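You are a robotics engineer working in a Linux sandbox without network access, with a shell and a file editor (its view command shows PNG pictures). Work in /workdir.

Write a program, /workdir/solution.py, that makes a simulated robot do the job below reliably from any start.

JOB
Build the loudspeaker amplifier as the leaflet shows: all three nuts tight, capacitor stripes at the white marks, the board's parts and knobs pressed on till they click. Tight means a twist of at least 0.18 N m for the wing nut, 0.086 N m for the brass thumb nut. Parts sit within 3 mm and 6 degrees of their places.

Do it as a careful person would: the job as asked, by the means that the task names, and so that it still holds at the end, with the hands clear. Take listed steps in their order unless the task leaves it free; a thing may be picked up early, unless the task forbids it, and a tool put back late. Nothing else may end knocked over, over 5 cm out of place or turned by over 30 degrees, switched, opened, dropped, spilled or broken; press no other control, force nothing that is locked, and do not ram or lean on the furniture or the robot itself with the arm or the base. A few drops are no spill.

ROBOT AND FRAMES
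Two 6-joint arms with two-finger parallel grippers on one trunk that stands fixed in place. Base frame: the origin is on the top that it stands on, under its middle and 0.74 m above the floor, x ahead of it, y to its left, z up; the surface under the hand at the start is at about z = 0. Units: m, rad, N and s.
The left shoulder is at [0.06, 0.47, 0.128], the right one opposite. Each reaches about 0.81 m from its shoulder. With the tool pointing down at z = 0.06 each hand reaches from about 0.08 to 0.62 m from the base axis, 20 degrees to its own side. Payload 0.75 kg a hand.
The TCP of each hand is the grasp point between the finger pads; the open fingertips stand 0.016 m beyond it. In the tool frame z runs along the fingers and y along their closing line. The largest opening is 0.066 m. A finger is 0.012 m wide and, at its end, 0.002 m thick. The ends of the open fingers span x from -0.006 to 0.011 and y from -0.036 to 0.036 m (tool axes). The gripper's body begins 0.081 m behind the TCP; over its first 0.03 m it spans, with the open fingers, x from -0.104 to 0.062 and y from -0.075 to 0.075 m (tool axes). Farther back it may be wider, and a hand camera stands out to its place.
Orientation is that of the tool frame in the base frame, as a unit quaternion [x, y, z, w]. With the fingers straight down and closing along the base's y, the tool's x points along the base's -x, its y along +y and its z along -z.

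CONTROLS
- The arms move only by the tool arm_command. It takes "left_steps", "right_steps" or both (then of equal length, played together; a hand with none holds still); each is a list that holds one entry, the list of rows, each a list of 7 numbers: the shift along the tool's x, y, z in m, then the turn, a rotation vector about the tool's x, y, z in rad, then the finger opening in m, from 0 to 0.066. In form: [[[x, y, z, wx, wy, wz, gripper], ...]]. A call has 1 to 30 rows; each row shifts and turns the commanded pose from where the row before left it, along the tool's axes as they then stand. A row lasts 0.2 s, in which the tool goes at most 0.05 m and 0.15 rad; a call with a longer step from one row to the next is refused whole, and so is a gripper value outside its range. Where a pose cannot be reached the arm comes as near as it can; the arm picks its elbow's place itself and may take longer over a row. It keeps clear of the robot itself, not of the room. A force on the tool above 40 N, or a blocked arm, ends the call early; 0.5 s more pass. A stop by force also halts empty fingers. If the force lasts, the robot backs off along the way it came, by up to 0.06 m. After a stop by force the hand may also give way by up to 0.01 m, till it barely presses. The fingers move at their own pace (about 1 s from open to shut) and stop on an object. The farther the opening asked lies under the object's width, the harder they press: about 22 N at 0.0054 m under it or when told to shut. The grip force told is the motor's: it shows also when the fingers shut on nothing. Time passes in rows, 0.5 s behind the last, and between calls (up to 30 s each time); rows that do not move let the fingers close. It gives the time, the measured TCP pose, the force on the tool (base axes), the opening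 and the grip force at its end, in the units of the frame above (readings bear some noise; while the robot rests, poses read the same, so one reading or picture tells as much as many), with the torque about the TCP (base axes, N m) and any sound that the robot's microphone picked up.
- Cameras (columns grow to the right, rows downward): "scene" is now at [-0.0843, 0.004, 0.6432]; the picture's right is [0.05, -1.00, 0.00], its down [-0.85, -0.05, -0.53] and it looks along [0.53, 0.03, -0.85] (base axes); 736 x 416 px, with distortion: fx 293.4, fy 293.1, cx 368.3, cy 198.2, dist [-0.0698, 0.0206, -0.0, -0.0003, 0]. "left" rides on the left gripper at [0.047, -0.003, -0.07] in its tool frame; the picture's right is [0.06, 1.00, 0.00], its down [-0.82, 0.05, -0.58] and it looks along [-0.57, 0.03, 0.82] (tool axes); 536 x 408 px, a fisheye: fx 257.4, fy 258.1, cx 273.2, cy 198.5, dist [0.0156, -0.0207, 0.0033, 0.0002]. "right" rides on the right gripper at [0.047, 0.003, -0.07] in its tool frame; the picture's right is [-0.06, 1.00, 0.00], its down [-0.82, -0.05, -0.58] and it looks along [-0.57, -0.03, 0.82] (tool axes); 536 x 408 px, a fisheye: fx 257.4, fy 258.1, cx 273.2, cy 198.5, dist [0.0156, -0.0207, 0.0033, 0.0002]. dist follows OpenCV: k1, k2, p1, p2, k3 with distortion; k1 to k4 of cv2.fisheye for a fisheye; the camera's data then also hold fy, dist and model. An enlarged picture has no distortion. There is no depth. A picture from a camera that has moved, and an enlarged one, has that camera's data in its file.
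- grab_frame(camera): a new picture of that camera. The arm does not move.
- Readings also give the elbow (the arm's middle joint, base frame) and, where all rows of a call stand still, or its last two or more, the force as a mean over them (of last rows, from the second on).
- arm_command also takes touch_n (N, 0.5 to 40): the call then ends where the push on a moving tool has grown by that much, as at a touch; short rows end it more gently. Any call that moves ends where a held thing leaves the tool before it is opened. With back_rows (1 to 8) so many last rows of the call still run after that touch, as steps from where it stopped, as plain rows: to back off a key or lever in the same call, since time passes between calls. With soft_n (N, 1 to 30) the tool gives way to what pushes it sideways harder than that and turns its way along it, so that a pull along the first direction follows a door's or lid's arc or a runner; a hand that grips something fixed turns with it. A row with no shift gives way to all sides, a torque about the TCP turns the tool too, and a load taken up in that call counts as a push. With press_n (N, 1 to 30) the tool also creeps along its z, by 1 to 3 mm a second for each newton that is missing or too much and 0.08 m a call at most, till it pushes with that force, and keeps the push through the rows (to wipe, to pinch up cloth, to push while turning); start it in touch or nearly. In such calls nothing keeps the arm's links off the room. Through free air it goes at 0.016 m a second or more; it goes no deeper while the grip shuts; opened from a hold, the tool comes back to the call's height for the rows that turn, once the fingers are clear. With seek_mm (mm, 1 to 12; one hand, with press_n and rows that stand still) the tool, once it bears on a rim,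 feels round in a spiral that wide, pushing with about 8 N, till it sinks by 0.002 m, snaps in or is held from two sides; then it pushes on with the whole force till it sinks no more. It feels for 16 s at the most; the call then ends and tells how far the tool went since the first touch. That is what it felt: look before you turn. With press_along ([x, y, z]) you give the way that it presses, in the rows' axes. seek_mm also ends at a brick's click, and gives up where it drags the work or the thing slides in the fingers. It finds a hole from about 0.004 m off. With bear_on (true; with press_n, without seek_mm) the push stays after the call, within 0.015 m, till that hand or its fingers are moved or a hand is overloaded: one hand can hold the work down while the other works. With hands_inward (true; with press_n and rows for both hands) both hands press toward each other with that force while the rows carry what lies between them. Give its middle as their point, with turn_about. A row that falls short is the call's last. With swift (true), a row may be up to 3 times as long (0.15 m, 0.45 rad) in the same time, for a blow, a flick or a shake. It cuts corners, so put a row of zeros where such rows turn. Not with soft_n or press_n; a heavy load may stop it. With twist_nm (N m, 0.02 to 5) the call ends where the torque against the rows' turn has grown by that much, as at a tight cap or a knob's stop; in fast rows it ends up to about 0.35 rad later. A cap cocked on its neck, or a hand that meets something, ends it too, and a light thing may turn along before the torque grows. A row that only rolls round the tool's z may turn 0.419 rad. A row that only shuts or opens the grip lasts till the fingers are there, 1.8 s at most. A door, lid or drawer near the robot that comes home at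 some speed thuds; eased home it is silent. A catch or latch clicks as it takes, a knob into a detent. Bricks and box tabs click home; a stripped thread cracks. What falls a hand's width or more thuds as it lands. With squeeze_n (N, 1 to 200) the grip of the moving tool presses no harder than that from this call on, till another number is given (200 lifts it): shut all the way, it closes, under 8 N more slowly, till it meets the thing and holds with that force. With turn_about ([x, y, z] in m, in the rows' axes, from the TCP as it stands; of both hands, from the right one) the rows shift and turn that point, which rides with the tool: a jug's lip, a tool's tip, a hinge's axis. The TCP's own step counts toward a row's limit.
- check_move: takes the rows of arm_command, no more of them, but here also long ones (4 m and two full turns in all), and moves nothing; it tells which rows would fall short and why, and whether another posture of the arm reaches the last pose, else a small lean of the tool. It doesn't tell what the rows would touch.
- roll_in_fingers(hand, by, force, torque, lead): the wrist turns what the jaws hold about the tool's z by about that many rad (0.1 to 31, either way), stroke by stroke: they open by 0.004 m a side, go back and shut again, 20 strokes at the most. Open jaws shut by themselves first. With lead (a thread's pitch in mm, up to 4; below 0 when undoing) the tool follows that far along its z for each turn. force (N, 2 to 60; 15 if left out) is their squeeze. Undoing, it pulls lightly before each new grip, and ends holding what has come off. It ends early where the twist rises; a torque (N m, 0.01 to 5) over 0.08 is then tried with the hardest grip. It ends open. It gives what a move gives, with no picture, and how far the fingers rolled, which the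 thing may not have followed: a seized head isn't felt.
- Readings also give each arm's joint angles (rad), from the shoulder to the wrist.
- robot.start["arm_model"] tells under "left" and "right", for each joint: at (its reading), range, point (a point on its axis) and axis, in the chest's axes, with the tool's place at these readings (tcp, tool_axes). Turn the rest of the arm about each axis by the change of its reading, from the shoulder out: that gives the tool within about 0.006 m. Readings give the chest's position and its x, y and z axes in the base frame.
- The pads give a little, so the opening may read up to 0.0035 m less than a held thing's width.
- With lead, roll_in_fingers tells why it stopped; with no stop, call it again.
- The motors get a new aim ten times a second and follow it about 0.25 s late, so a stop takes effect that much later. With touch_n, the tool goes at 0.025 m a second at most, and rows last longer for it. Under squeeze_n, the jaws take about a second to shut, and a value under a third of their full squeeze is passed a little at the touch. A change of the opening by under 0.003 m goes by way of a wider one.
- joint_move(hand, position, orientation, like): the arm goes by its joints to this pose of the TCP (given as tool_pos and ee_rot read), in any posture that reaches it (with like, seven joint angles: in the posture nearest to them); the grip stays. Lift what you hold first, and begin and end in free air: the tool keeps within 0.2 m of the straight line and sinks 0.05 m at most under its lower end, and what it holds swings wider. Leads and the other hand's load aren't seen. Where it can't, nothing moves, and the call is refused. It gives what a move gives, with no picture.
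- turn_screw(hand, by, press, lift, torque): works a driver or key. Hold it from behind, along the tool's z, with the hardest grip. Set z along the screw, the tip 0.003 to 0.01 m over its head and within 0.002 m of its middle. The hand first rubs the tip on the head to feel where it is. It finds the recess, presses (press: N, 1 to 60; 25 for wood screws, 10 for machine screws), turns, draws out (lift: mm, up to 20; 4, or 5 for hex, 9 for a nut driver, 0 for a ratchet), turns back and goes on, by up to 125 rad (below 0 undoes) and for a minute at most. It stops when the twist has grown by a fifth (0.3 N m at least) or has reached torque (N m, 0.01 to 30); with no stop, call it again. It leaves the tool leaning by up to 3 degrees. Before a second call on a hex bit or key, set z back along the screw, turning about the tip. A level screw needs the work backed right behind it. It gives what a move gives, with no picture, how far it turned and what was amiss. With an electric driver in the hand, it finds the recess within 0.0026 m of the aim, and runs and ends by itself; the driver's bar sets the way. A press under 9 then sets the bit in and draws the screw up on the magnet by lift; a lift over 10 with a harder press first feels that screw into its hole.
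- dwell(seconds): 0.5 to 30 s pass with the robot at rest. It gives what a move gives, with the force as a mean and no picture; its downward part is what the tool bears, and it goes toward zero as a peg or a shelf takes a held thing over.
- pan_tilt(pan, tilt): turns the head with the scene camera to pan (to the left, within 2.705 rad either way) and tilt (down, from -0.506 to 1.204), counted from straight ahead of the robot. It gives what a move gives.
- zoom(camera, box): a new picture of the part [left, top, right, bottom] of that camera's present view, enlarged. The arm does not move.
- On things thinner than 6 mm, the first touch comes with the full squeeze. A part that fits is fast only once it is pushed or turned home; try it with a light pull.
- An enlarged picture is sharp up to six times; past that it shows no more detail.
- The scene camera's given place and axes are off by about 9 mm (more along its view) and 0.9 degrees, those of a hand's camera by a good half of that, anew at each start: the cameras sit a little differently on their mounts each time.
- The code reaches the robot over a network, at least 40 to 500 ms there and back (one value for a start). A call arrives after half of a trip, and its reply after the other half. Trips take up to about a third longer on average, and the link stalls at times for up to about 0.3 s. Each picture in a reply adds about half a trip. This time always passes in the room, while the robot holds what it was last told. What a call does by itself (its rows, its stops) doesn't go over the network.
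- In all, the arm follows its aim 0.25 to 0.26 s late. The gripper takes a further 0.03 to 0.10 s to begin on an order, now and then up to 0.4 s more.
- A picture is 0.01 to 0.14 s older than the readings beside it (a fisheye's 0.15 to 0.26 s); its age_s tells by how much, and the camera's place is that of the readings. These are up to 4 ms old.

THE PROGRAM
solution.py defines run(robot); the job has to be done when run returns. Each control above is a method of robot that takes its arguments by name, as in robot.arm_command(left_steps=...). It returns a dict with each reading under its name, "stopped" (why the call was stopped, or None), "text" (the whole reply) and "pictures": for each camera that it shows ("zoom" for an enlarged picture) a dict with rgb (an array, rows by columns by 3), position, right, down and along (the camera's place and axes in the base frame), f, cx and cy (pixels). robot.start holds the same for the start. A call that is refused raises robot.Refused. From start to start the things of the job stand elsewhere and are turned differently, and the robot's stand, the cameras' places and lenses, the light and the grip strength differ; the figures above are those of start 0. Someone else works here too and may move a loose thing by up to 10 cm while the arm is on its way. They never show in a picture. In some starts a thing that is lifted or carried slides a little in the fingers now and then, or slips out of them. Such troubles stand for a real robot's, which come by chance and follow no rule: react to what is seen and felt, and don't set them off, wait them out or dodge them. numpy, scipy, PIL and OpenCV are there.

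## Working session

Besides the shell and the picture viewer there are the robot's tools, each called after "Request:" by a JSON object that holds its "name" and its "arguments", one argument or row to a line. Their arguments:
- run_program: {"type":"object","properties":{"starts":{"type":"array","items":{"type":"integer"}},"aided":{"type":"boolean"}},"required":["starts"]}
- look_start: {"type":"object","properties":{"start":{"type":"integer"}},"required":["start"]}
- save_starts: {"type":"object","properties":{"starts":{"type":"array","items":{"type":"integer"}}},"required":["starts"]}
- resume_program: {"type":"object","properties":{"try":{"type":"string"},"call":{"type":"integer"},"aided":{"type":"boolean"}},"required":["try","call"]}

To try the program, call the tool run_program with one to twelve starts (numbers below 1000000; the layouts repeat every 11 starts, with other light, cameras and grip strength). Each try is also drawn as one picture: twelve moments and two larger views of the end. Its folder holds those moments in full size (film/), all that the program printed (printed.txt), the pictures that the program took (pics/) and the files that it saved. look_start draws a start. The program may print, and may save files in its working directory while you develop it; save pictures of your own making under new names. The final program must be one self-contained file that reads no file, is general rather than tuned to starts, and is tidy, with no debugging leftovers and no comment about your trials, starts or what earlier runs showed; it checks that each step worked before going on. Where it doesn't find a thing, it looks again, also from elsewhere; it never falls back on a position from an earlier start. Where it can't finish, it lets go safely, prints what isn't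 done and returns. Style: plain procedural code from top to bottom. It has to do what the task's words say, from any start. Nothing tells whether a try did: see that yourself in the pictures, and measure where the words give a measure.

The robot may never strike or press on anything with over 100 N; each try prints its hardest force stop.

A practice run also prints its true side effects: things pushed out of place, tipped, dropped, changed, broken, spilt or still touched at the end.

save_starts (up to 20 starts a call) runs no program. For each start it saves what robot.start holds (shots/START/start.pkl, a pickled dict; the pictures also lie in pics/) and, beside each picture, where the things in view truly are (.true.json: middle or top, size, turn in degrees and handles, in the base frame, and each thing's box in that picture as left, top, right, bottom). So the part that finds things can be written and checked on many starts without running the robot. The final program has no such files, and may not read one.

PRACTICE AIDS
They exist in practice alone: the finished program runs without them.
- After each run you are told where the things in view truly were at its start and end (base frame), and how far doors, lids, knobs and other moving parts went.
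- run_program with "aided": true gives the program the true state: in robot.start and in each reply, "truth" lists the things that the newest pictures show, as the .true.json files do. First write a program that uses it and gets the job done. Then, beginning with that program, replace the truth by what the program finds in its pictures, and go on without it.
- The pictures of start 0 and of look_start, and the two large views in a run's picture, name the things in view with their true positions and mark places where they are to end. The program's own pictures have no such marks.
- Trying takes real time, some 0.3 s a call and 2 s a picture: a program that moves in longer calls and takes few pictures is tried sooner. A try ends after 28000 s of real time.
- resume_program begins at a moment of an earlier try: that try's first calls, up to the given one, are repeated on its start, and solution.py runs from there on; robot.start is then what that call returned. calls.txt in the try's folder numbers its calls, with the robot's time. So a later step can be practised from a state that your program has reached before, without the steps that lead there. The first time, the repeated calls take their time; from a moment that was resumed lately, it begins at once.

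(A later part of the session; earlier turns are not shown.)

```bash
cd /workdir; cat dev/dbg.py dev/xp.py dev/fake.py dev/v1.py dev/fv.py dev/ih.py dev/ih2.py dev/seq.sh dev/n.sh; cat dev/lab.py
```

```text
# ---- development helpers (never part of the final file)
import pickle, time, os, copy
np.set_printoptions(precision=2, suppress=True, linewidth=200)
DBG = dict(calls=0, pics=0, time=0.0, t0=time.time(), truth=None)
def _txt(a):
    if isinstance(a, (float, np.floating)): return '%.3g' % a
    return str(a)
def note(*a):
    with open('notes.txt', 'a') as f: f.write('[%d p%d %.0fs %.0fm] ' % (DBG['calls'], DBG['pics'], DBG['time'], (time.time() - DBG['t0']) / 60) + ' '.join(_txt(x) for x in a) + '\n')
def _dump(x):
    with open('log.pkl', 'ab') as f: pickle.dump(x, f)
def note_call(control, arguments, reply):
    DBG['calls'] += 1; DBG['time'] = reply.get('time', DBG['time']); DBG['pics'] += len(reply.get('pictures') or {})
    if 'sound' in reply['text'].lower() or 'click' in reply['text'] or 'heard' in reply['text']: note('SOUND', [l for l in reply['text'].split('\n') if not l.startswith(('left', 'right', 'chest', 'head', 'time'))])
    if reply.get('truth') is not None: DBG['truth'] = reply['truth']
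    _dump(dict(what='call', n=DBG['calls'], pic=DBG['pics'], control=control, arguments=arguments,
               reply={k: v for k, v in reply.items() if k != 'pictures' and (k != 'truth' or reply.get('pictures'))},
               tools={h: tool_pose(h) for h in ARMS}))
def _state(full=False):
    arms = {h: {k: v for k, v in a.items() if full or k not in ('lens', 'views')} for h, a in ARMS.items()}
    world = {k: v for k, v in WORLD.items() if k != 'robot' and (full or k not in ('scene lens', 'bench', 'obstacles'))}
    if full:
        for d, k in [(a, 'lens') for a in arms.values()] + [(world, 'scene lens')]:
            if k in d: d[k] = dict(d[k], rgb=np.zeros(d[k]['rgb'].shape[:2] + (0,), 'u1'))
    return world, arms
def note_picture(tag, picture):
    _dump(dict(what='picture', tag=tag, n=DBG['calls'], pic=DBG['pics'], picture={k: v for k, v in picture.items() if k != 'rgb'}, state=_state()))
def checkpoint(tag='', *extra):
    with open('state_%04d.pkl' % DBG['calls'], 'wb') as f: pickle.dump((_state(True), DBG['calls'], extra), f)
    note('CHECKPOINT', tag)
def restore(robot, path):
    (world, arms), DBG['calls'], *extra = pickle.load(open(path, 'rb'))
    WORLD.update(world, robot=robot); ARMS.update(arms); take_readings(robot.start)
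    for a in ARMS.values(): a.setdefault('aim', np.eye(4)); a.setdefault('loaded', False)
    WORLD.setdefault('misses', []); WORLD.setdefault('clicked', False); WORLD.setdefault('dice', np.random.default_rng(0))
    for t in WORLD['things']: t.setdefault('seat', None); t.setdefault('fumbles', 0); t.setdefault('last', WORLD['mat'])
    return extra[0] if extra else None
def note_fit(tag, picture, things, others=()):
    im = np.ascontiguousarray(picture['rgb'][:, :, ::-1])
    for i, (s, T) in enumerate(things):
        e = outline(picture, s, T, [t for j, t in enumerate(things) if j != i] + list(others), 6)
        if len(e['spot']) == 0: continue
        off, m = match_edges(picture, e, 2)
        for p, a, b in zip(e['spot'], off, m):
            cv2.circle(im, tuple(int(v) for v in p * 8), 7, (0, 255, 0) if abs(a) < 1 and b > 0.3 else (255, 0, 255), -1, cv2.LINE_AA, 3)
    cv2.putText(im, '%d %s' % (DBG['calls'], tag), (4, 18), 0, 0.6, (0, 255, 255), 2)
    os.makedirs('fits', exist_ok=True)
    cv2.imwrite('fits/%04d_%s.jpg' % (DBG['calls'], tag.replace(' ', '_')), im)
def note_scene(picture):
    os.makedirs('fits', exist_ok=True)
    cv2.imwrite('fits/%04d_scene.jpg' % DBG['calls'], picture['rgb'][:, :, ::-1])
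    _dump(dict(what='scene', n=DBG['calls'], picture={k: v for k, v in picture.items() if k != 'rgb'}, state=_state()))
def crashed(troubles):
    import traceback
    note('CRASH', traceback.format_exc().replace('\n', ' | ')[-900:])
    if troubles > 5: raise RuntimeError('crashes')
    return True
def overtime():
    late = time.time() - DBG['t0'] > 60 * CAP_MIN
    if late: note('OVERTIME')
    return late
def give_up(kind):
    note('GIVE UP', kind)
    for h, a in ARMS.items():
        if a['held'] and a['width'] > SHUT and a['held']['seat'] is None: lay_down(h)
    for t in WORLD['things']:
        if t['seat'] is not None and not t['done']: t['done'] = True
    if kind == 'board': raise RuntimeError('no board')
    recover()
    return True
CAP_MIN = 105

TN = ['wing']
def tru():
    return [(x['name'][:12], x['centre'], x['foot_top_z'], x['yaw'], x['tilt']) for x in DBG['truth'] or [] if any(n in x['name'] for n in TN)]
def snap(hand, tag, points=None):
    p = hand_picture(hand, points); note_fit(tag, p, [])
    note('truth', tag, tru())
def say(r, hand, tag=''):
    t = [l for l in r['text'].split('\n') if not l.startswith(('left', 'right', 'chest', 'head', 'time'))]
    T = tool_pose(hand)
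    note(' ', tag, 'xyz', T[:3, 3] * 1000, 'q6 %.3f w %.1f' % (ARMS[hand]['joints'][5], ARMS[hand]['width'] * 1000), 'F', r[hand + '_ft_force'], 'Tz %.3f' % (read_pose(r, hand)[:3, 2] @ r[hand + '_wrist_torque']), r['stopped'], t)
    return r
exec(open('dev/lab.py').read())
def note_call(*a): pass
def note_picture(*a): pass
def note_fit(*a): pass
def checkpoint(*a): pass
def ideal_arms():
    for hand in SHOULDERS:
        m=frame(np.array([[0.06*(1 if hand=='left' else -1),1,0],[-0.82,0.05*(1 if hand=='left' else -1),-0.58],[-0.57,0.03*(1 if hand=='left' else -1),0.82]]).T,(0.047,0,-0.07));u,_,v=np.linalg.svd(m[:3,:3]);m[:3,:3]=u@v
        ARMS[hand]={'mount':m,'told mount':m,'base':np.eye(4),'offsets':np.zeros(6),'tool':np.eye(4),'way':np.zeros(6),'opening':WIDEST,'width':WIDEST,'held':None,'views':[]}
        ARMS[hand]['joints']=joints_for(hand,rest_pose(hand))
def layouts(S=range(22,33)):
    for s in S:
        WORLD.clear();WORLD.update(pickle.load(open('dev/world_%d.pkl'%s,'rb')));ideal_arms();yield s
def readlog(run):
    d=sorted(glob.glob('/workdir/runs/%s*'%run))[-1];L=[]
    with open(d+'/log.pkl','rb') as f:
        while True:
            try: L.append(pickle.load(f))
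            except EOFError: break
    files=sorted(f for f in glob.glob(d+'/pics/*.png') if not f.split('/')[-1].startswith('000'))
    files=sorted(files,key=lambda f:int(f.split('/')[-1].split('_')[0]));files=files[-max([e.get('pic',0) for e in L]+[1]):]
    for e in L:
        if e['what']=='picture': e['file']=files[e['pic']-1]
    return L
def usepic(e,run=None):
    w,a=e['state'];WORLD.update(w);ARMS.clear();ARMS.update(a)
    return dict(e['picture'],rgb=cv2.imread(e['file'])[:,:,::-1].copy())
exec(open('dev/fake.py').read())
def loadstate(run,n=None):
    fs=sorted(glob.glob('/workdir/runs/%s*/state_*.pkl'%run))
    f=fs[-1] if n is None else [f for f in fs if int(f[-8:-4])<=n][-1]
    (w,a),c,extra=pickle.load(open(f,'rb'));WORLD.clear();WORLD.update(w);ARMS.clear();ARMS.update(a);return c
if __name__=='__main__' and sys.argv[0].endswith('v1.py'):
  for s in (113,114,115):
    loadstate('021_start%d'%s)
    for h in ARMS:
        q=ARMS[h]['joints'];c,g=gaps(h,q[None],hand_balls(WIDEST),room(None,0.0))
        print(s,h,q,tool_pose(h)[:3,3],'gap',g.min(),len(ARMS[h]['views']),ARMS[h]['offsets'])
import sys,glob,cv2,numpy as np
sys.path.insert(0,'/workdir/dev');from mont import mont
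# fv.py cols width  START:a-b[:pattern] ...   (latest run of that start)
cols,width=int(sys.argv[1]),int(sys.argv[2]);ims=[]
for spec in sys.argv[3:]:
    s,rng,*pat=spec.split(':');a,b=(rng.split('-')*2)[:2]
    d=sorted(glob.glob('/workdir/runs/*_start%s'%s))[-1]
    for f in sorted(glob.glob(d+'/fits/*.jpg')):
        n=int(f.split('/')[-1][:4])
        if int(a)<=n<=int(b) and (not pat or any(p in f.split('/')[-1] for p in pat[0].split(','))):
            im=cv2.imread(f);g=min(2.2,150/max(np.percentile(im,75),1));im=np.clip(im*max(g,1),0,255).astype('u1')
            cv2.putText(im,s,(4,im.shape[0]-8),0,0.8,(0,255,255),2);ims.append(im)
print(len(ims));mont(ims,'/workdir/pics/a.png',cols,width)
exec(open('dev/v1.py').read())
import re
def events(run,starts,pattern):
    """(start, note line, picture entry) for notes that match and follow a picture"""
    for s in starts:
        L=readlog('%s_start%d'%(run,s));P={e['n']:e for e in L if e['what']=='picture'};seen=set()
        for line in open(glob.glob('/workdir/runs/%s_start%d/notes.txt'%(run,s))[0]):
            n=int(line[1:].split()[0])
            if re.search(pattern,line) and n in P and n not in seen: seen.add(n);yield s,line,P[n]
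S21=[110,111,112,116,117,118,119,120]
def dump(name,run,starts,pattern):
    out=[]
    for s,line,e in events(run,starts,pattern): out.append((s,line,e))
    pickle.dump(out,open('/tmp/%s.pkl'%name,'wb'));print(name,len(out))
if sys.argv[0].endswith('ih.py'):
    dump('inhand','021',S21,r'\] in hand');dump('looks','021',S21,r'\] look ');dump('seats','021',S21,r'\] seat ');dump('seated','021',S21,r'\] SEATED ')
exec(open('dev/ih.py').read())
E=pickle.load(open('/tmp/inhand.pkl','rb'));R={};last=None
for s,line,e in E:
    pic=usepic(e);h=e['tag'];held=ARMS[h]['held'];kind=held['kind'];shape=SHAPES[kind]
    key=(s,kind,tuple(held['last'][:3,3].round(5)))
    if last is None or key!=last[0]: last=(key,held['taken']);k=0
    else: k+=1
    tool=tool_pose(h);pose=tool@last[1];pads=moved(tool,PAD_POINT);pic['gain']=1.4*pic['gain'];fingers=[fingers_of(h)]
    loose=spread_about(pads,pose,(4,0.3,4),(1,3,4),tool)
    f=fit(pic,shape,pose,loose,fingers,(14,10,7,5,3,2))
    c=moved(pose,shape['centre']);d=moved(f['pose'],shape['centre'])-c;w=unit(c-pic['pose'][:3,3]);v=tool[:3,1];u=np.cross(v,w)
    R.setdefault(kind,[]).append((s,e['n'],k,f['score'],d@u*1000,d@v*1000,d@w*1000,np.degrees(twist_between(pose,f['pose'])[3:]@v),np.degrees(np.arccos(abs(last[1][2,2]))),h=='left'))
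pickle.dump(R,open('/tmp/R.pkl','wb'))
for kind,r in R.items():
    r=np.array(r);m=np.median(r[:,3:8],0);sd=1.48*np.median(abs(r[:,3:8]-m),0)
    print('%-12s n%3d score,u,v,w,pitch'%(kind,len(r)),m.round(2),sd.round(2))
r=np.array(sum([x for k,x in R.items() if k not in('board','pad')],[]))
for s in S21: print(s,[np.median(r[(r[:,0]==s)&(r[:,9]==l)][:,4:7],0).round(1) if ((r[:,0]==s)&(r[:,9]==l)).any() else 0 for l in (0,1)])
#!/bin/bash
# dev/seq.sh RUN KIND STARTS... : one line per seat move of a kind
run=$1; kind=$2; shift; shift
for s in "$@"; do grep -hE "MOVE|offered|sunk|sought|SEATED|pressed|FUMBLE|TROUBLE|SOUND|\] turn " runs/${run}_start$s/notes.txt | grep -v "\] truth" | awk -v k="MOVE $kind" '/MOVE /{on=index($0,k)>0} on' | sed -E 's/^\[([0-9]+) p[0-9]+ [0-9]+s [0-9]+m\]/\1/; s/  +/ /g; s/\[ /[/g; s/ \]/]/g; s/(True|False) \[.*/\1/; s/^([0-9]+) MOVE [a-z ]+ (l|r)[a-z]+ [0-9.e-]+ (seat|rest) \[[^]]*\] lean ([0-9]+).*/@'$s':\1 \2 \3 \4/; s/^[0-9]+ offered \[([^ ]+ [^ ]+ [^ ]+).*/off \1/; s/^[0-9]+ (sunk|sought|pressed|FUMBLE|TROUBLE)/\1/; s/^[0-9]+ SEATED [a-z ]+/S /; s/^[0-9]+ SOUND.*heard: ([a-z]+).*/\1/; /SOUND/d; s/^[0-9]+ turn .*/t/; s/(\.[0-9])[0-9]([] ])/\1\2/g; s/ -?[0-9.e-]+ (True|False)$/ \1/' | tr '\n' '|' | sed -E 's/\|?@/\n/g; s/t\|(t\|)+/T\&/g; s/True/Y/g; s/False/n/g' | cut -c1-${W:-230}; done; echo
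#!/bin/bash
# dev/n.sh RUN FROM TO [exclude]: notes of a run between two calls, without the chatter
awk -v a=${2:-0} -v b=${3:-99999} '{n=substr($1,2)+0; if (n>=a && n<=b) print}' /workdir/runs/$1*/notes.txt | grep -v -E "\] (CHECKP|at grip|lower|route|truth${4:+|$4})" | sed -E 's/^\[([0-9]+) p[0-9]+ [0-9]+s [0-9]+m\]/\1/; s/  +/ /g; s/\[ /[/g' | cut -c1-${W:-150}
import sys,os,time,pickle,glob
sys.path.insert(0,'/workdir/dev')
for _f in sorted(glob.glob('/workdir/src/*.py')): exec(compile(open(_f).read(),_f,'exec'))
exec(open('/workdir/dev/load.py').read())
from mont import mont
np.set_printoptions(precision=3,suppress=True,linewidth=170)
def topic(p,gain=(1,1,1)):
    return dict(rgb=p['rgb'],f=p['f'],centre=np.array([p['cx'],p['cy']]),pose=frame(np.array([p['right'],p['down'],p['along']]).T@np.eye(3),p['position']),gain=np.array(gain,'f')/255)
def ortho(p):
    u,_,v=np.linalg.svd(p['pose'][:3,:3]);p['pose'][:3,:3]=u@v;return p
def draw(pic,things,scale=1,others=(),crop=True,step=3,margin=1.15,size=None):
    E=[outline(pic,s,T,[t for j,t in enumerate(things) if j!=i]+list(others),step) for i,(s,T) in enumerate(things)]
    im=pic['rgb'][:,:,::-1];o=np.zeros(2,int)
    sp=np.vstack([e['spot'] for e in E])
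    if crop and len(sp):
        c=(sp.min(0)+sp.max(0))/2;h=(sp.max(0)-sp.min(0))/2*margin+6
        if size: h[:]=h.max()
        o=np.maximum(c-h,0).astype(int);e=(c+h).astype(int);im=im[o[1]:e[1],o[0]:e[0]]
    if size: scale=size/max(im.shape[:2])
    im=cv2.resize(im,None,fx=scale,fy=scale,interpolation=cv2.INTER_CUBIC if scale>1 else cv2.INTER_AREA)
    for e in E:
        if len(e['spot'])==0: continue
        off,m=match_edges(pic,e,2)
        for s,a,b in zip((e['spot']-o+0.5)*scale-0.5,off,m):
            cv2.circle(im,tuple(int(v) for v in s*8),7,(0,255,0) if abs(a)<1 and b>0.3 else (255,0,255),-1,cv2.LINE_AA,3)
    return im
def show(ims,cols=3,w=1800): mont(ims,'/workdir/pics/a.png',cols,w)
def rdpose(r,h):
    from scipy.spatial.transform import Rotation as Ro
    return frame(Ro.from_quat(r[h+'_ee_rot']).as_matrix(),r[h+'_tool_pos'])

from scipy.spatial import cKDTree
def fitdims(build,par,views,free=None,rounds=(6,4,3,2,2),prior=1.5,verbose=True,step=3):
    """views: dicts pic,pose,belief,others,w,key (views with one key share the pose)"""
    par=dict(par);free=list(par) if free is None else free;p0=dict(par);n=len(free);G={}
    for i,v in enumerate(views): v.setdefault('exp',v['pose'].copy());G.setdefault(v.get('key',i),[]).append(v)
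    mk=lambda p,v:build(p,v) if build.__code__.co_varnames[1:2]==("v",) else build(p)
    for span in rounds:
        cache={};data=[]
        for g in G.values():
            rows=[]
            for v in g:
                ck=v.get('w')
                if ck not in cache: cache[ck]=mk(par,v),[mk(dict(par,**{k:par[k]+1e-5}),v) for k in free]
                sh,D=cache[ck];pic=v['pic']
                e=outline(pic,sh,v['pose'],v.get('others',()),step);v['score']=0
                if len(e['spot'])<8: continue
                off,m=match_edges(pic,e,span);v['score']=np.mean(m/(1+(off/1.2)**4))
                eye=moved(inv(v['pose']),pic['pose'][:3,3])
                def loc(s):
                    l=s['point'];side=s['side'][:,None];away=(eye-l)*[1,1,0];sh_=np.minimum(s['radius'][s['owner'],None]*abs(side)/norm(away,axis=1)[:,None],1)
                    return l+sh_**2*away+side*sh_*np.sqrt(1-sh_**2)*np.cross(UP,away)
                L=loc(sh);idx=cKDTree(L).query(e['local'])[1]
                Jp=edge_slopes(pic,moved(v['pose'],e['local']),e['normal'],v['pose'][:3,3])
                Jd=np.array([(Jp[:,:3]*((loc(d)[idx]-L[idx])@v['pose'][:3,:3].T)).sum(1)/1e-5 if len(d['point'])==len(L) else 0*off for d in D]).reshape(n,len(off)).T
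                rows.append(np.c_[Jp,Jd,off,m])
            if rows: data.append([g,np.vstack(rows),np.zeros(6)])
        d=np.zeros(n)
        for sc in(span,span/2,span/3,span/4):
            A=np.eye(n)/prior**2;b=np.array([p0[k]-par[k] for k in free])/prior**2;keep=[]
            for g,R,x in data:
                v=g[0];Jp,Jd,off,m=R[:,:6],R[:,6:-2],R[:,-2],R[:,-1];w=m/(1+((off-Jp@x-Jd@d)/sc)**2)**2
                Hp=inv(Jp.T*w@Jp+v['belief']);X=Jd.T*w@Jp;gp=Jp.T@(w*off)+v['belief']@twist_between(v['pose'],v['exp'])
                A+=Jd.T*w@Jd-X@Hp@X.T;b+=Jd.T@(w*off)-X@Hp@gp;keep.append((Hp,X,gp))
            d=np.linalg.solve(A,b)
            for dat,(Hp,X,gp) in zip(data,keep): dat[2]=Hp@(gp-X.T@d)
        for k,x in zip(free,d): par[k]+=x
        for g,R,x in data:
            for v in g: v['pose']=nudged(v['pose'],x)
    sd=np.sqrt(np.diag(inv(A)))
    if verbose: print(' '.join('%s=%.2f(%.2f)'%(k,par[k],s) for k,s in zip(free,sd)),'| score %.2f'%np.mean([v['score'] for v in views]))
    return par
def note(*a): NOTES.append(a)
NOTES=[]
def scenes(S=range(22,33)):
    for s in S:
        L,P=loadrun('010_start%d'%s);m=ortho(topic(mosaic([getpic(e) for e in P[1:17]])));yield s,m,L[-1]['truth']
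```

```bash
cd /workdir; ls /tmp/*.pkl; cat > dev/ih3.py <<'E'
import pickle,numpy as np
R=pickle.load(open('/tmp/R.pkl','rb'))
for kind,r in R.items():
    r=np.array(r)
    for i in range(len(r)):
        prev=r[i-1] if r[i,2]>0 else None
        du=r[i,4]-(prev[4] if prev is not None else 0); dp=r[i,7]-(prev[7] if prev is not None else 0)
        if abs(du)>(0.8 if prev is not None else 1.5) or abs(dp)>3: print('%-11s %d:%d k%d score %.2f u %.1f v %.1f w %.1f pitch %.1f lean %.0f | du %.1f'%(kind,*r[i,:9],du), '' if prev is None else 'prev score %.2f u %.1f w %.1f p %.1f'%tuple(prev[[3,4,6,7]]))
E
python3 dev/ih3.py
```

```text
/tmp/R.pkl
/tmp/inhand.pkl
/tmp/looks.pkl
/tmp/seated.pkl
/tmp/seats.pkl
transformer 112:116 k1 score 0.52 u 4.6 v 0.0 w 5.1 pitch -0.7 lean 1 | du 4.5 prev score 0.64 u 0.0 w 0.2 p 0.6
disc        120:148 k1 score 0.28 u 0.9 v 0.0 w 0.5 pitch 4.4 lean 0 | du 0.8 prev score 0.43 u 0.1 w -0.7 p 0.2
wing nut    111:168 k1 score 0.14 u -0.2 v -0.1 w -0.1 pitch 4.9 lean 0 | du 0.3 prev score 0.16 u -0.5 w 0.3 p 1.2
wing nut    111:186 k0 score 0.34 u -1.6 v 0.5 w -1.9 pitch 0.0 lean 0 | du -1.6 
wing nut    111:188 k1 score 0.23 u -0.9 v 0.7 w 0.7 pitch 9.8 lean 0 | du 0.7 prev score 0.34 u -1.6 w -1.9 p 0.0
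wing nut    119:197 k1 score 0.05 u -1.1 v -0.0 w 1.7 pitch 0.8 lean 0 | du -1.7 prev score 0.28 u 0.5 w 0.6 p 0.1
spacer      111:369 k0 score 0.16 u 0.2 v 0.2 w -6.3 pitch -3.8 lean 0 | du 0.2 
spacer      111:371 k1 score 0.37 u 0.7 v -0.1 w 1.3 pitch 0.2 lean 0 | du 0.5 prev score 0.16 u 0.2 w -6.3 p -3.8
spacer      112:311 k0 score 0.42 u 0.3 v 0.3 w 1.3 pitch -3.7 lean 0 | du 0.3 
spacer      112:313 k1 score 0.40 u 0.8 v 0.0 w 1.0 pitch 0.5 lean 0 | du 0.5 prev score 0.42 u 0.3 w 1.3 p -3.7
spacer      112:339 k1 score 0.38 u 1.0 v 0.1 w 0.5 pitch 6.1 lean 0 | du -0.1 prev score 0.44 u 1.0 w -0.7 p 1.8
spacer      112:401 k1 score 0.22 u 0.5 v 0.1 w 8.2 pitch 7.1 lean 65 | du -0.8 prev score 0.38 u 1.3 w 1.2 p -2.3
spacer      116:455 k0 score 0.38 u 1.6 v -0.2 w 1.2 pitch 5.5 lean 0 | du 1.6 
spacer      116:457 k1 score 0.13 u 0.9 v 0.1 w 0.8 pitch 0.3 lean 0 | du -0.8 prev score 0.38 u 1.6 w 1.2 p 5.5
spacer      116:704 k0 score 0.22 u 0.6 v 0.0 w 2.4 pitch 6.5 lean 0 | du 0.6 
spacer      116:706 k1 score 0.30 u 0.7 v -0.0 w 0.7 pitch -0.7 lean 0 | du 0.1 prev score 0.22 u 0.6 w 2.4 p 6.5
spacer      116:1124 k0 score 0.31 u 1.0 v -0.0 w 5.8 pitch 6.1 lean 0 | du 1.0 
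spacer      116:1252 k0 score 0.33 u 0.7 v 0.1 w 4.4 pitch 6.9 lean 1 | du 0.7 
spacer      116:1550 k0 score 0.33 u 0.6 v 0.1 w 4.4 pitch 5.9 lean 0 | du 0.6 
spacer      116:1604 k0 score 0.23 u 0.8 v -0.1 w 2.3 pitch 5.4 lean 0 | du 0.8 
spacer      116:1745 k0 score 0.32 u 1.1 v 0.0 w 5.7 pitch 6.0 lean 0 | du 1.1 
spacer      116:1771 k0 score 0.32 u 0.8 v 0.1 w 4.8 pitch 7.0 lean 1 | du 0.8 
spacer      118:376 k0 score 0.42 u -1.3 v 0.1 w 0.7 pitch -3.7 lean 0 | du -1.3 
spacer      118:378 k1 score 0.25 u -0.8 v -0.1 w 1.2 pitch 0.9 lean 0 | du 0.5 prev score 0.42 u -1.3 w 0.7 p -3.7
spacer      120:401 k0 score 0.43 u 0.5 v 0.0 w -0.9 pitch 5.8 lean 0 | du 0.5 
spacer      120:403 k1 score 0.30 u 0.7 v 0.0 w -1.0 pitch -0.4 lean 0 | du 0.2 prev score 0.43 u 0.5 w -0.9 p 5.8
board       117:459 k1 score 0.51 u 1.8 v -0.0 w 3.0 pitch 2.5 lean 0 | du 2.4 prev score 0.51 u -0.6 w -0.3 p 0.0
thumb nut   110:590 k1 score 0.25 u -1.5 v 0.1 w -0.2 pitch -5.0 lean 1 | du -0.1 prev score 0.47 u -1.5 w -0.5 p -0.8
thumb nut   111:512 k1 score 0.26 u -0.2 v 0.2 w -3.2 pitch 3.8 lean 0 | du 0.3 prev score 0.50 u -0.5 w 0.4 p 0.2
thumb nut   112:482 k1 score 0.16 u 0.1 v 0.1 w -4.6 pitch 5.2 lean 0 | du 0.4 prev score 0.43 u -0.3 w -0.3 p 0.4
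thumb nut   117:483 k1 score 0.31 u -0.1 v -0.2 w 3.7 pitch -2.6 lean 0 | du -0.7 prev score 0.37 u 0.6 w -0.4 p 2.2
thumb nut   120:702 k1 score 0.35 u -0.7 v -0.1 w 3.6 pitch -3.0 lean 0 | du -0.7 prev score 0.49 u -0.0 w -0.8 p 0.1
capacitor   117:799 k1 score 0.74 u -0.4 v 0.1 w -0.1 pitch -1.4 lean 34 | du -0.8 prev score 0.63 u 0.5 w 0.2 p 1.4
capacitor   120:935 k1 score 0.52 u 1.9 v 0.0 w 1.9 pitch 0.1 lean 5 | du 1.5 prev score 0.58 u 0.4 w -0.3 p 0.0
card        111:804 k0 score 0.46 u -0.6 v 0.0 w -3.1 pitch -3.1 lean 0 | du -0.6 
card        119:1066 k0 score 0.29 u 0.9 v 0.0 w -1.3 pitch 3.2 lean 5 | du 0.9 
fuse        110:1301 k0 score 0.32 u -1.0 v 0.1 w 1.7 pitch -4.6 lean 36 | du -1.0 
fuse        110:1304 k1 score 0.37 u 0.7 v 0.1 w 0.7 pitch 6.7 lean 36 | du 1.6 prev score 0.32 u -1.0 w 1.7 p -4.6
fuse        111:998 k0 score 0.41 u -0.2 v -0.4 w -5.8 pitch 6.3 lean 0 | du -0.2 
fuse        111:1020 k2 score 0.14 u -0.6 v -0.4 w 2.0 pitch -0.4 lean 0 | du -0.2 prev score 0.26 u -0.4 w -5.0 p 4.6
fuse        111:1042 k3 score 0.32 u -0.2 v -0.5 w -9.0 pitch 4.6 lean 0 | du 0.4 prev score 0.14 u -0.6 w 2.0 p -0.4
fuse        111:1063 k0 score 0.41 u -0.3 v -0.5 w -5.5 pitch 5.3 lean 0 | du -0.3 
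fuse        111:1068 k2 score 0.30 u -0.2 v -0.5 w -1.7 pitch 6.1 lean 0 | du 0.2 prev score 0.29 u -0.3 w -7.9 p 2.4
fuse        111:1116 k0 score 0.38 u -0.4 v -0.0 w 0.5 pitch -10.2 lean 0 | du -0.4 
fuse        111:1118 k1 score 0.22 u -0.6 v -0.1 w 4.9 pitch -1.0 lean 0 | du -0.2 prev score 0.38 u -0.4 w 0.5 p -10.2
fuse        111:1155 k3 score 0.46 u -0.8 v -0.2 w 3.0 pitch -10.4 lean 0 | du 0.1 prev score 0.22 u -0.9 w 5.1 p -1.5
fuse        111:1213 k0 score 0.37 u 0.8 v -0.0 w 1.5 pitch 4.7 lean 40 | du 0.8 
fuse        111:1216 k1 score 0.68 u -1.0 v 0.0 w 1.1 pitch 0.6 lean 40 | du -1.7 prev score 0.37 u 0.8 w 1.5 p 4.7
fuse        111:1295 k1 score 0.78 u -0.3 v -0.1 w 5.5 pitch 3.1 lean 0 | du 0.1 prev score 0.46 u -0.4 w 1.6 p -0.1
fuse        111:1356 k1 score 0.26 u -0.0 v 0.3 w 4.4 pitch 6.5 lean 0 | du 0.4 prev score 0.31 u -0.4 w 2.0 p 1.5
fuse        111:1376 k2 score 0.23 u -0.5 v -0.0 w 0.4 pitch -0.2 lean 0 | du -0.4 prev score 0.26 u -0.0 w 4.4 p 6.5
fuse        111:1416 k1 score 0.28 u -0.2 v -0.4 w 1.3 pitch 2.6 lean 0 | du 0.6 prev score 0.36 u -0.8 w 3.6 p -0.7
fuse        111:1474 k0 score 0.46 u -0.1 v -0.2 w 3.4 pitch -9.5 lean 0 | du -0.1 
fuse        117:904 k0 score 0.64 u -0.4 v -0.0 w 4.9 pitch -3.4 lean 90 | du -0.4 
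fuse        118:939 k3 score 0.43 u -0.6 v -0.4 w 6.7 pitch 10.9 lean 10 | du 0.1 prev score 0.48 u -0.7 w 7.9 p 6.5
fuse        118:981 k0 score 0.36 u -0.1 v -0.1 w 9.0 pitch 9.5 lean 10 | du -0.1 
fuse        118:983 k1 score 0.46 u -0.2 v -0.4 w 1.3 pitch -0.3 lean 10 | du -0.1 prev score 0.36 u -0.1 w 9.0 p 9.5
fuse        118:1047 k1 score 0.31 u -0.3 v -0.1 w 7.9 pitch 14.0 lean 10 | du 0.4 prev score 0.35 u -0.8 w 0.6 p 0.1
fuse        118:1067 k2 score 0.28 u -0.6 v -0.2 w 8.6 pitch 4.5 lean 10 | du -0.2 prev score 0.31 u -0.3 w 7.9 p 14.0
fuse        118:1085 k3 score 0.38 u -0.6 v -0.2 w 4.1 pitch -1.3 lean 10 | du -0.0 prev score 0.28 u -0.6 w 8.6 p 4.5
fuse        118:1143 k0 score 0.59 u 1.0 v 0.1 w -0.3 pitch 3.3 lean 50 | du 1.0 
fuse        118:1159 k2 score 0.63 u 0.8 v 0.1 w -2.2 pitch 10.8 lean 50 | du -0.2 prev score 0.59 u 1.0 w -0.2 p 2.6
fuse        118:1175 k3 score 0.62 u 0.5 v 0.1 w -3.0 pitch 15.0 lean 50 | du -0.3 prev score 0.63 u 0.8 w -2.2 p 10.8
fuse        118:1208 k5 score 0.28 u 0.0 v 0.1 w -5.3 pitch 5.0 lean 50 | du -0.4 prev score 0.61 u 0.5 w -3.0 p 15.0
fuse        118:1210 k6 score 0.61 u 0.1 v -0.1 w -3.4 pitch 17.7 lean 50 | du 0.1 prev score 0.28 u 0.0 w -5.3 p 5.0
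fuse        118:1265 k0 score 0.64 u 1.7 v 0.1 w 1.5 pitch 1.3 lean 44 | du 1.7 
fuse        118:1267 k1 score 0.09 u -0.2 v 0.2 w -1.8 pitch 0.4 lean 44 | du -2.0 prev score 0.64 u 1.7 w 1.5 p 1.3
fuse        118:1348 k1 score 0.24 u 0.0 v 0.2 w 7.3 pitch -2.9 lean 10 | du -0.9 prev score 0.31 u 0.9 w -1.9 p 0.7
fuse        118:1365 k2 score 0.35 u 1.0 v -0.3 w 1.6 pitch -0.4 lean 10 | du 0.9 prev score 0.24 u 0.0 w 7.3 p -2.9
fuse        118:1443 k0 score 0.61 u 0.3 v -0.0 w 0.2 pitch 3.4 lean 49 | du 0.3 
fuse        119:1118 k1 score 0.04 u -0.3 v -0.0 w -2.0 pitch -0.0 lean 49 | du -1.7 prev score 0.52 u 1.4 w -0.9 p 0.3
fuse        120:1146 k1 score 0.16 u -0.4 v -0.2 w 4.9 pitch -4.7 lean 0 | du 0.2 prev score 0.22 u -0.6 w 4.3 p -1.5
fuse        120:1164 k2 score 0.32 u -1.2 v 0.8 w 2.2 pitch 11.0 lean 0 | du -0.8 prev score 0.16 u -0.4 w 4.9 p -4.7
fuse        120:1182 k3 score 0.47 u -0.8 v -0.2 w 2.8 pitch -11.1 lean 0 | du 0.5 prev score 0.32 u -1.2 w 2.2 p 11.0
fuse        120:1281 k2 score 0.33 u -0.7 v -0.0 w 2.9 pitch -3.9 lean 0 | du -0.8 prev score 0.27 u 0.0 w 2.0 p -0.1
fuse        120:1283 k3 score 0.24 u -0.2 v 0.1 w 7.3 pitch 5.7 lean 0 | du 0.6 prev score 0.33 u -0.7 w 2.9 p -3.9
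fuse        120:1301 k4 score 0.31 u -0.9 v -0.0 w 3.8 pitch -3.6 lean 0 | du -0.7 prev score 0.24 u -0.2 w 7.3 p 5.7
fuse        120:1327 k1 score 0.29 u -0.4 v -0.5 w -2.3 pitch 6.2 lean 0 | du -1.0 prev score 0.15 u 0.6 w 1.8 p -1.0
fuse        120:1344 k2 score 0.17 u 0.3 v 0.6 w 4.0 pitch 0.6 lean 0 | du 0.7 prev score 0.29 u -0.4 w -2.3 p 6.2
fuse        120:1364 k3 score 0.43 u 0.4 v -0.0 w 1.6 pitch -9.7 lean 0 | du 0.1 prev score 0.17 u 0.3 w 4.0 p 0.6
fuse        120:1447 k0 score 0.33 u 0.2 v -0.3 w 3.7 pitch 3.5 lean 0 | du 0.2 
fuse        120:1466 k2 score 0.30 u -0.6 v -0.1 w 4.1 pitch -3.4 lean 0 | du -0.8 prev score 0.34 u 0.2 w 2.3 p 1.9
fuse        120:1533 k2 score 0.28 u -0.6 v -0.0 w 3.8 pitch -4.0 lean 0 | du -1.1 prev score 0.25 u 0.5 w 0.9 p -0.2
red knob    119:1172 k0 score 0.26 u -1.2 v 0.0 w -3.4 pitch -7.9 lean 10 | du -1.2 
black knob  110:1380 k0 score 0.40 u -1.3 v 0.1 w -1.6 pitch -8.5 lean 10 | du -1.3 
```

```bash
cd /workdir; ls runs/021_start117; cat runs/021_start117/printed.txt | tail -20; grep -h -i "slip\|slid\|left the tool" runs/021_start1*/calls.txt | head; head -c 1500 runs/021_start117/calls.txt
```

```text
calls.txt
film
film.png
fits
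log.pkl
notes.txt
pics
printed.txt
solution.py
state_0072.pkl
state_0099.pkl
state_0101.pkl
state_0130.pkl
state_0132.pkl
state_0156.pkl
state_0158.pkl
state_0179.pkl
state_0205.pkl
state_0326.pkl
state_0328.pkl
state_0354.pkl
state_0356.pkl
state_0383.pkl
state_0385.pkl
state_0414.pkl
state_0416.pkl
state_0443.pkl
state_0445.pkl
state_0469.pkl
state_0471.pkl
state_0497.pkl
state_0573.pkl
state_0575.pkl
state_0600.pkl
state_0680.pkl
state_0682.pkl
state_0705.pkl
state_0724.pkl
state_0753.pkl
state_0756.pkl
state_0760.pkl
state_0763.pkl
state_0766.pkl
state_0769.pkl
state_0772.pkl
state_0775.pkl
state_0778.pkl
state_0781.pkl
state_0784.pkl
state_0787.pkl
state_0816.pkl
state_0837.pkl
state_0865.pkl
state_0895.pkl
state_0904.pkl
state_0914.pkl
state_0941.pkl
state_0967.pkl
state_0993.pkl
state_1019.pkl
state_1043.pkl
The amplifier is built.
1 3.5 s arm_command
2 6.9 s arm_command
3 8.2 s pan_tilt
4 8.3 s grab_frame
5 8.5 s zoom
6 8.7 s zoom
7 8.9 s zoom
8 9.1 s zoom
9 9.3 s zoom
10 9.5 s zoom
11 9.7 s zoom
12 9.9 s zoom
13 10.1 s zoom
14 10.4 s zoom
15 10.6 s zoom
16 10.8 s zoom
17 11.0 s zoom
18 11.2 s zoom
19 11.5 s zoom
20 11.7 s zoom
21 42.8 s arm_command
22 43.0 s zoom
23 44.5 s arm_command
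24 44.6 s zoom
25 46.3 s arm_command
26 52.3 s arm_command
27 54.8 s arm_command
28 54.9 s zoom
29 59.3 s arm_command
30 59.5 s zoom
31 63.4 s arm_command
32 63.5 s zoom
33 67.1 s arm_command
34 67.2 s zoom
35 71.0 s arm_command
36 71.2 s zoom
37 77.7 s arm_command
38 80.7 s arm_command
39 80.8 s zoom
40 83.6 s arm_command
41 83.7 s zoom
42 86.6 s arm_command
43 86.7 s zoom
44 90.3 s arm_command
45 90.5 s zoom
46 92.5 s arm_command
47 92.6 s zoom
48 94.2 s arm_command
49 94.3 s zoom
50 96.3 s arm_command
51 102.2 s arm_command
52 103.1 s arm_command
53 108.9 s arm_command
54 110.8 s arm_command
55 110.9 s zoom
56 114.3 s arm_command
57 114.5 s zoom
58 118.9 s arm_command
59 119.0 s zoom
60 123.5 s arm_command
61 123.6 s zoom
62 129.9 s arm_command
63 131.1 s arm_command
64 131.3 s zoom
65 135.6 s arm_command
66 135.7 s zoom
67 138.8 s arm_command
68 138.9 s zoom
69 142.8 s arm_command
70 142.9 s zoom
71 145.7 s arm_command
72 145.9 s zoom
73 151.7 s arm_command
74 154.7 s arm_command
75 154.8 s zoom
76 156.2 s arm_command
77 157.8 s arm_command
78 159.2 s arm_command
79 160.5 s arm_command
80 162.3 s arm_command
81 164.6
```

```bash
cd /workdir; for s in 110 111 112 116 117 118 119 120; do echo "== $s"; grep -h "TROUBLE" runs/021_start$s/notes.txt | sed -E 's/^\[([0-9]+) p[0-9]+ [0-9]+s [0-9]+m\] TROUBLE/\1/' | cut -c1-90 | head -14 | tr '\n' '|'; echo; done
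```

```text
== 110
393 spacer the spacer is not where it was|606 thumb nut the thumb nut has not stayed on its seat|746 thumb nut the thumb nut is not where it was|780 thumb nut the thumb nut is not where it was|890 thumb nut the thumb nut is not to be found|944 thumb nut the thumb nut is not where it was|1054 thumb nut the thumb nut is not to be found|1122 capacitor the capacitor is not where it was|
== 111
476 thumb nut the thumb nut is not where it was|871 fuse the fuse does not rest as it was set down|1082 fuse the fuse does not rest as it was set down|1177 fuse the fuse is not where it was|1233 fuse the fuse does not rest as it was set down|
== 112
661 thumb nut the thumb nut has not stayed on its seat|685 thumb nut no hand gets at the thumb nut|708 thumb nut no hand gets at the thumb nut|808 thumb nut the thumb nut is not to be found|913 thumb nut the thumb nut is not to be found|971 thumb nut no hand gets at the thumb nut|
== 116
531 spacer the spacer is not where it was|1925 spacer the spacer has not stayed on its seat|1951 spacer the spacer is not where it was|1975 spacer no hand gets at the spacer|2014 spacer no hand gets at the spacer|2040 spacer the spacer is not where it was|2081 spacer the spacer is not where it was|
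== 117
685 capacitor the capacitor is not where it was|
== 118
1106 fuse the fuse is not where it was|1229 fuse the fuse is not where it was|1406 fuse the fuse is not where it was|1468 fuse there is no clear way for the arm|
== 119
107 transformer the transformer is not where it was|466 spacer the spacer is not where it was|525 spacer no hand gets at the spacer|550 spacer there is no clear way for the arm|570 spacer there is no clear way for the arm|592 spacer there is no clear way for the arm|618 spacer no hand gets at the spacer|675 spacer no hand gets at the spacer|701 spacer there is no clear way for the arm|
== 120
421 spacer the spacer has not stayed on its seat|445 spacer no hand gets at the spacer|483 spacer no hand gets at the spacer|507 spacer no hand gets at the spacer|564 spacer no hand gets at the spacer|588 spacer no hand gets at the spacer|610 spacer no hand gets at the spacer|641 spacer no hand gets at the spacer|
```

```bash
cd /workdir; python3 dev/fv.py 6 1800 112:114-116:hand 117:457-459:hand 120:933-935:hand 112:480-482:hand 120:1144-1146:hand 117:941-945:hand 116:455-457:hand 110:590-590:hand
```

```text
13
```

View /workdir/pics/a.png

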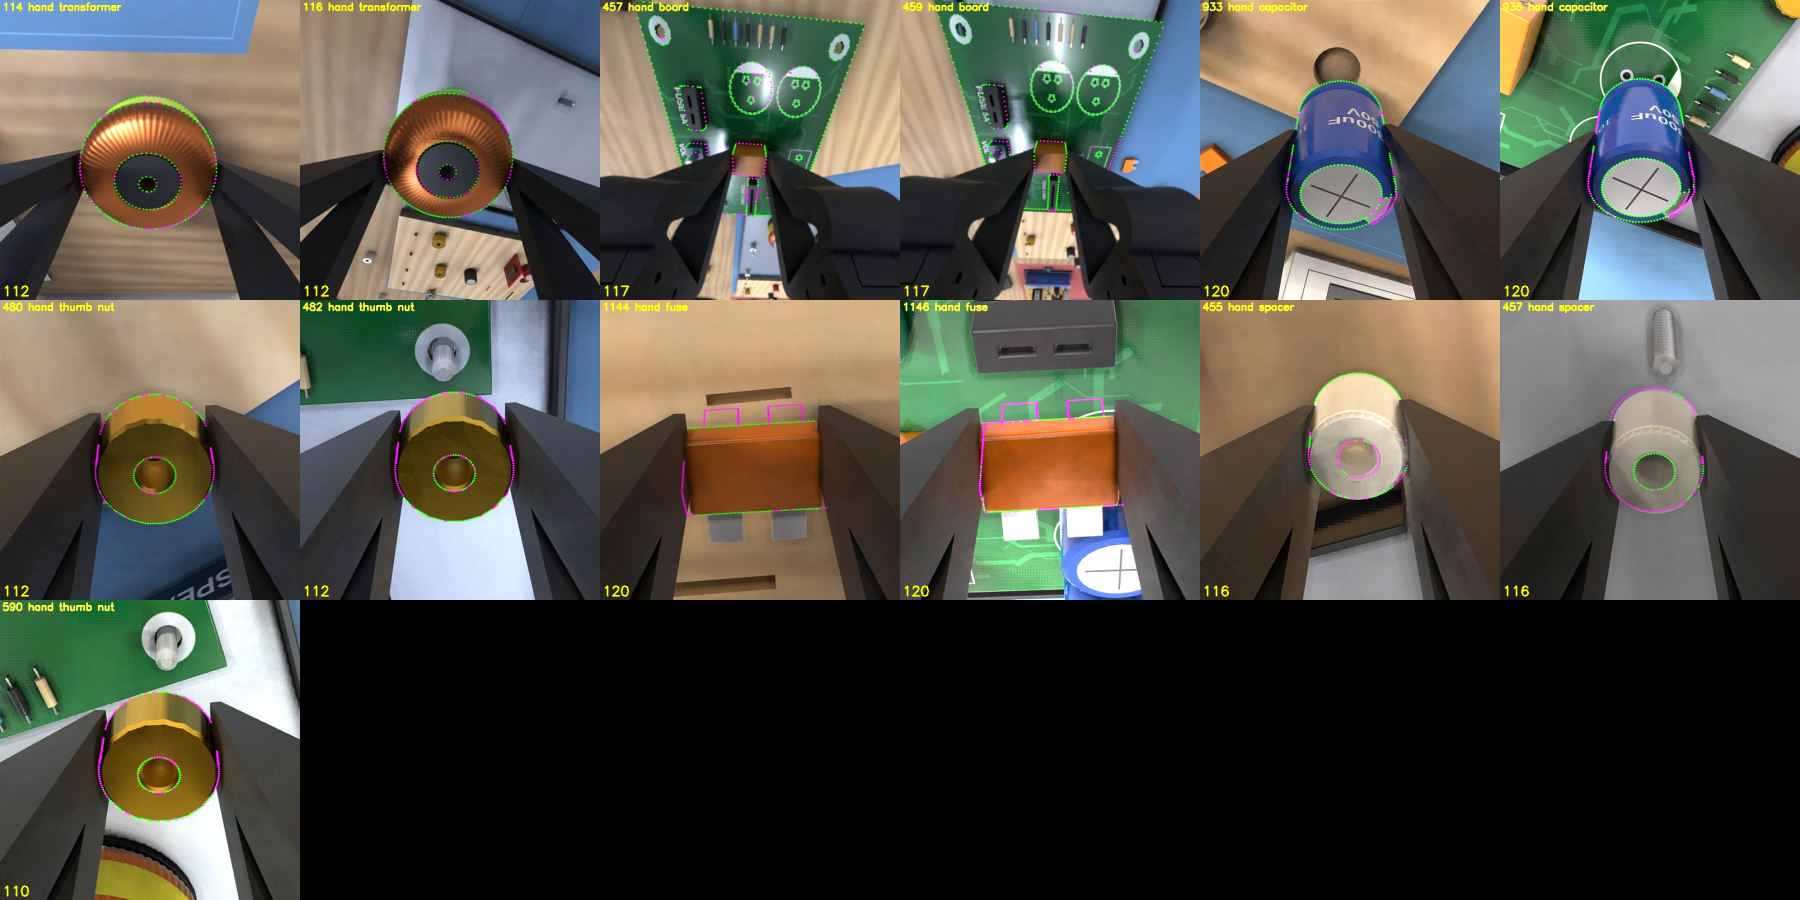

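```bash
cd /workdir; W=190 dev/n.sh 021_start120 1075 1165 | head -60; python3 dev/fv.py 6 1800 120:1085-1165
```

```text
1079 shut 18 18.8 [-0.98 0.48 -0.99 -1.17 3.92 0.45]
1081 in hand fuse 0.381 217 [-0.56 0.1 0.09 -0.63 -10.91 0.36] False
1081 in hand fuse 0.429 219 [-1.62 0.12 1.88 2.53 11.39 5.19] False
1083 in hand fuse 0.45 218 [-0.55 0.07 0.1 -3.94 -9.22 2.04] True
1083 in hand fuse 0.666 213 [-2.33 -0.05 3.44 1.86 52.69 7.52] True
1084 seat board 0.621 0.691 428 [-0.3 0.17 2.53 6.11 -0.05 -0.32]
1089 offered [0.46 0.27 7.05 -4.61 -5.31 3.11]
1091 sink 1.68 0.5
1091 sunk [-1.31 1.09 1.68]
1092 pressed 6 False [-1.11 1.27 -3.99]
1094 pressed 9 False [-1.27 1.42 -4.19]
1096 pressed 13 False [-1.59 1.64 -4.28]
1097 FUMBLE
1099 MOVE fuse right 0.0289 seat [0.26 0.03 0.03] lean 2.91 w 0.0188 right
1101 in hand fuse 0.642 208 [0.1 -0.12 -0.05 2.94 12.83 -5.2 ] False
1101 in hand fuse 0.63 218 [-0.13 -0.1 0.35 10.99 22.93 -0.68] False
1102 seat board 0.657 0.725 285 [0.23 0.15 2.64 6.4 -0.37 0.03]
1109 offered [-0.29 -0.75 8.65 -1.57 0.08 -3.32]
1111 sink 1.75 0.5
1111 sunk [-1.38 0.22 1.75]
1112 pressed 6 False [-1.67 0.94 0.76]
1114 pressed 9 False [-1.37 0.91 -4.21]
1116 pressed 13 False [-1.61 0.96 -4.32]
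1117 FUMBLE
1119 MOVE fuse right 1.51 rest [0.36 -0.23 0.01] lean 3.65 w 0.0188 right
1121 in hand fuse 0.389 221 [-0.01 -0.06 -0.11 1.44 9.72 -6.5 ] False
1121 in hand fuse 0.392 223 [0.39 -0.03 -0.77 4.32 3.17 -5.73] False
1122 seat small tray 0.978 0.978 339 [-0.75 -0.74 0. 0.71 1.89 -4.75]
1128 offered [0.39 -0.35 8.2 -1.23 -3.04 2.74]
1130 sink 1.7 0.5
1130 sunk [0.41 -0.05 1.7 ]
1131 sink 1.92 -2
1135 look fuse 0.415 0.957 [-5.07 1.12 0.63 -64.53 111.11 -58.19]
1135 MOVE fuse right 0.057 seat [0.26 0.03 0.03] lean 0 w 0.0188 None
1137 look fuse 0.418 0.984 [-2.03 0.56 -0.37 77.06 -0.41 14.58]
1142 shut 17.8 18.8 [-0.89 0.59 -0.78 6.11 1.11 4. ]
1144 in hand fuse 0.166 202 [-0.88 -0.3 -0. 0.73 -0.05 -9.72] True
1144 in hand fuse 0.288 230 [-0.59 0.24 0.12 4.58 228.07 -10.09] True
1144 MOVE fuse right 0.515 seat [0.26 0.03 0.03] lean 13.2 w 0.0188 right
1146 in hand fuse 0.242 243 [-0.01 0.55 0. -1.35 2.76 1.06] False
1146 in hand fuse 0.295 225 [-3.42 0.29 2.62 1.06 -164.6 5.55] False
1147 seat board 0.593 0.676 353 [0.05 -0.12 2.61 5.6 1.2 -0.4 ]
1152 offered [-0.35 0. 8.26 0.76 -6.01 0.28]
1154 sink 0.35 0.5
1154 sunk [0.13 0.08 0.35]
1155 pressed 6 False [-0.35 0.62 -0.13]
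1157 pressed 9 False [-1.51 1.37 -0.4 ]
1159 pressed 13 False [-2.93 1.97 -1.44]
1160 FUMBLE
1162 MOVE fuse right 0.52 seat [0.26 0.03 0.03] lean 13.4 w 0.0188 right
1164 in hand fuse 0.222 245 [-0.26 0.32 0.1 -2.88 -5.92 1.85] True
1164 in hand fuse 0.344 235 [-1.38 0.46 1.97 -8.85 8.21 -9.51] True
1165 seat board 0.517 0.626 337 [0.19 -0.03 2.62 6.13 -0.71 0.36]
24
```

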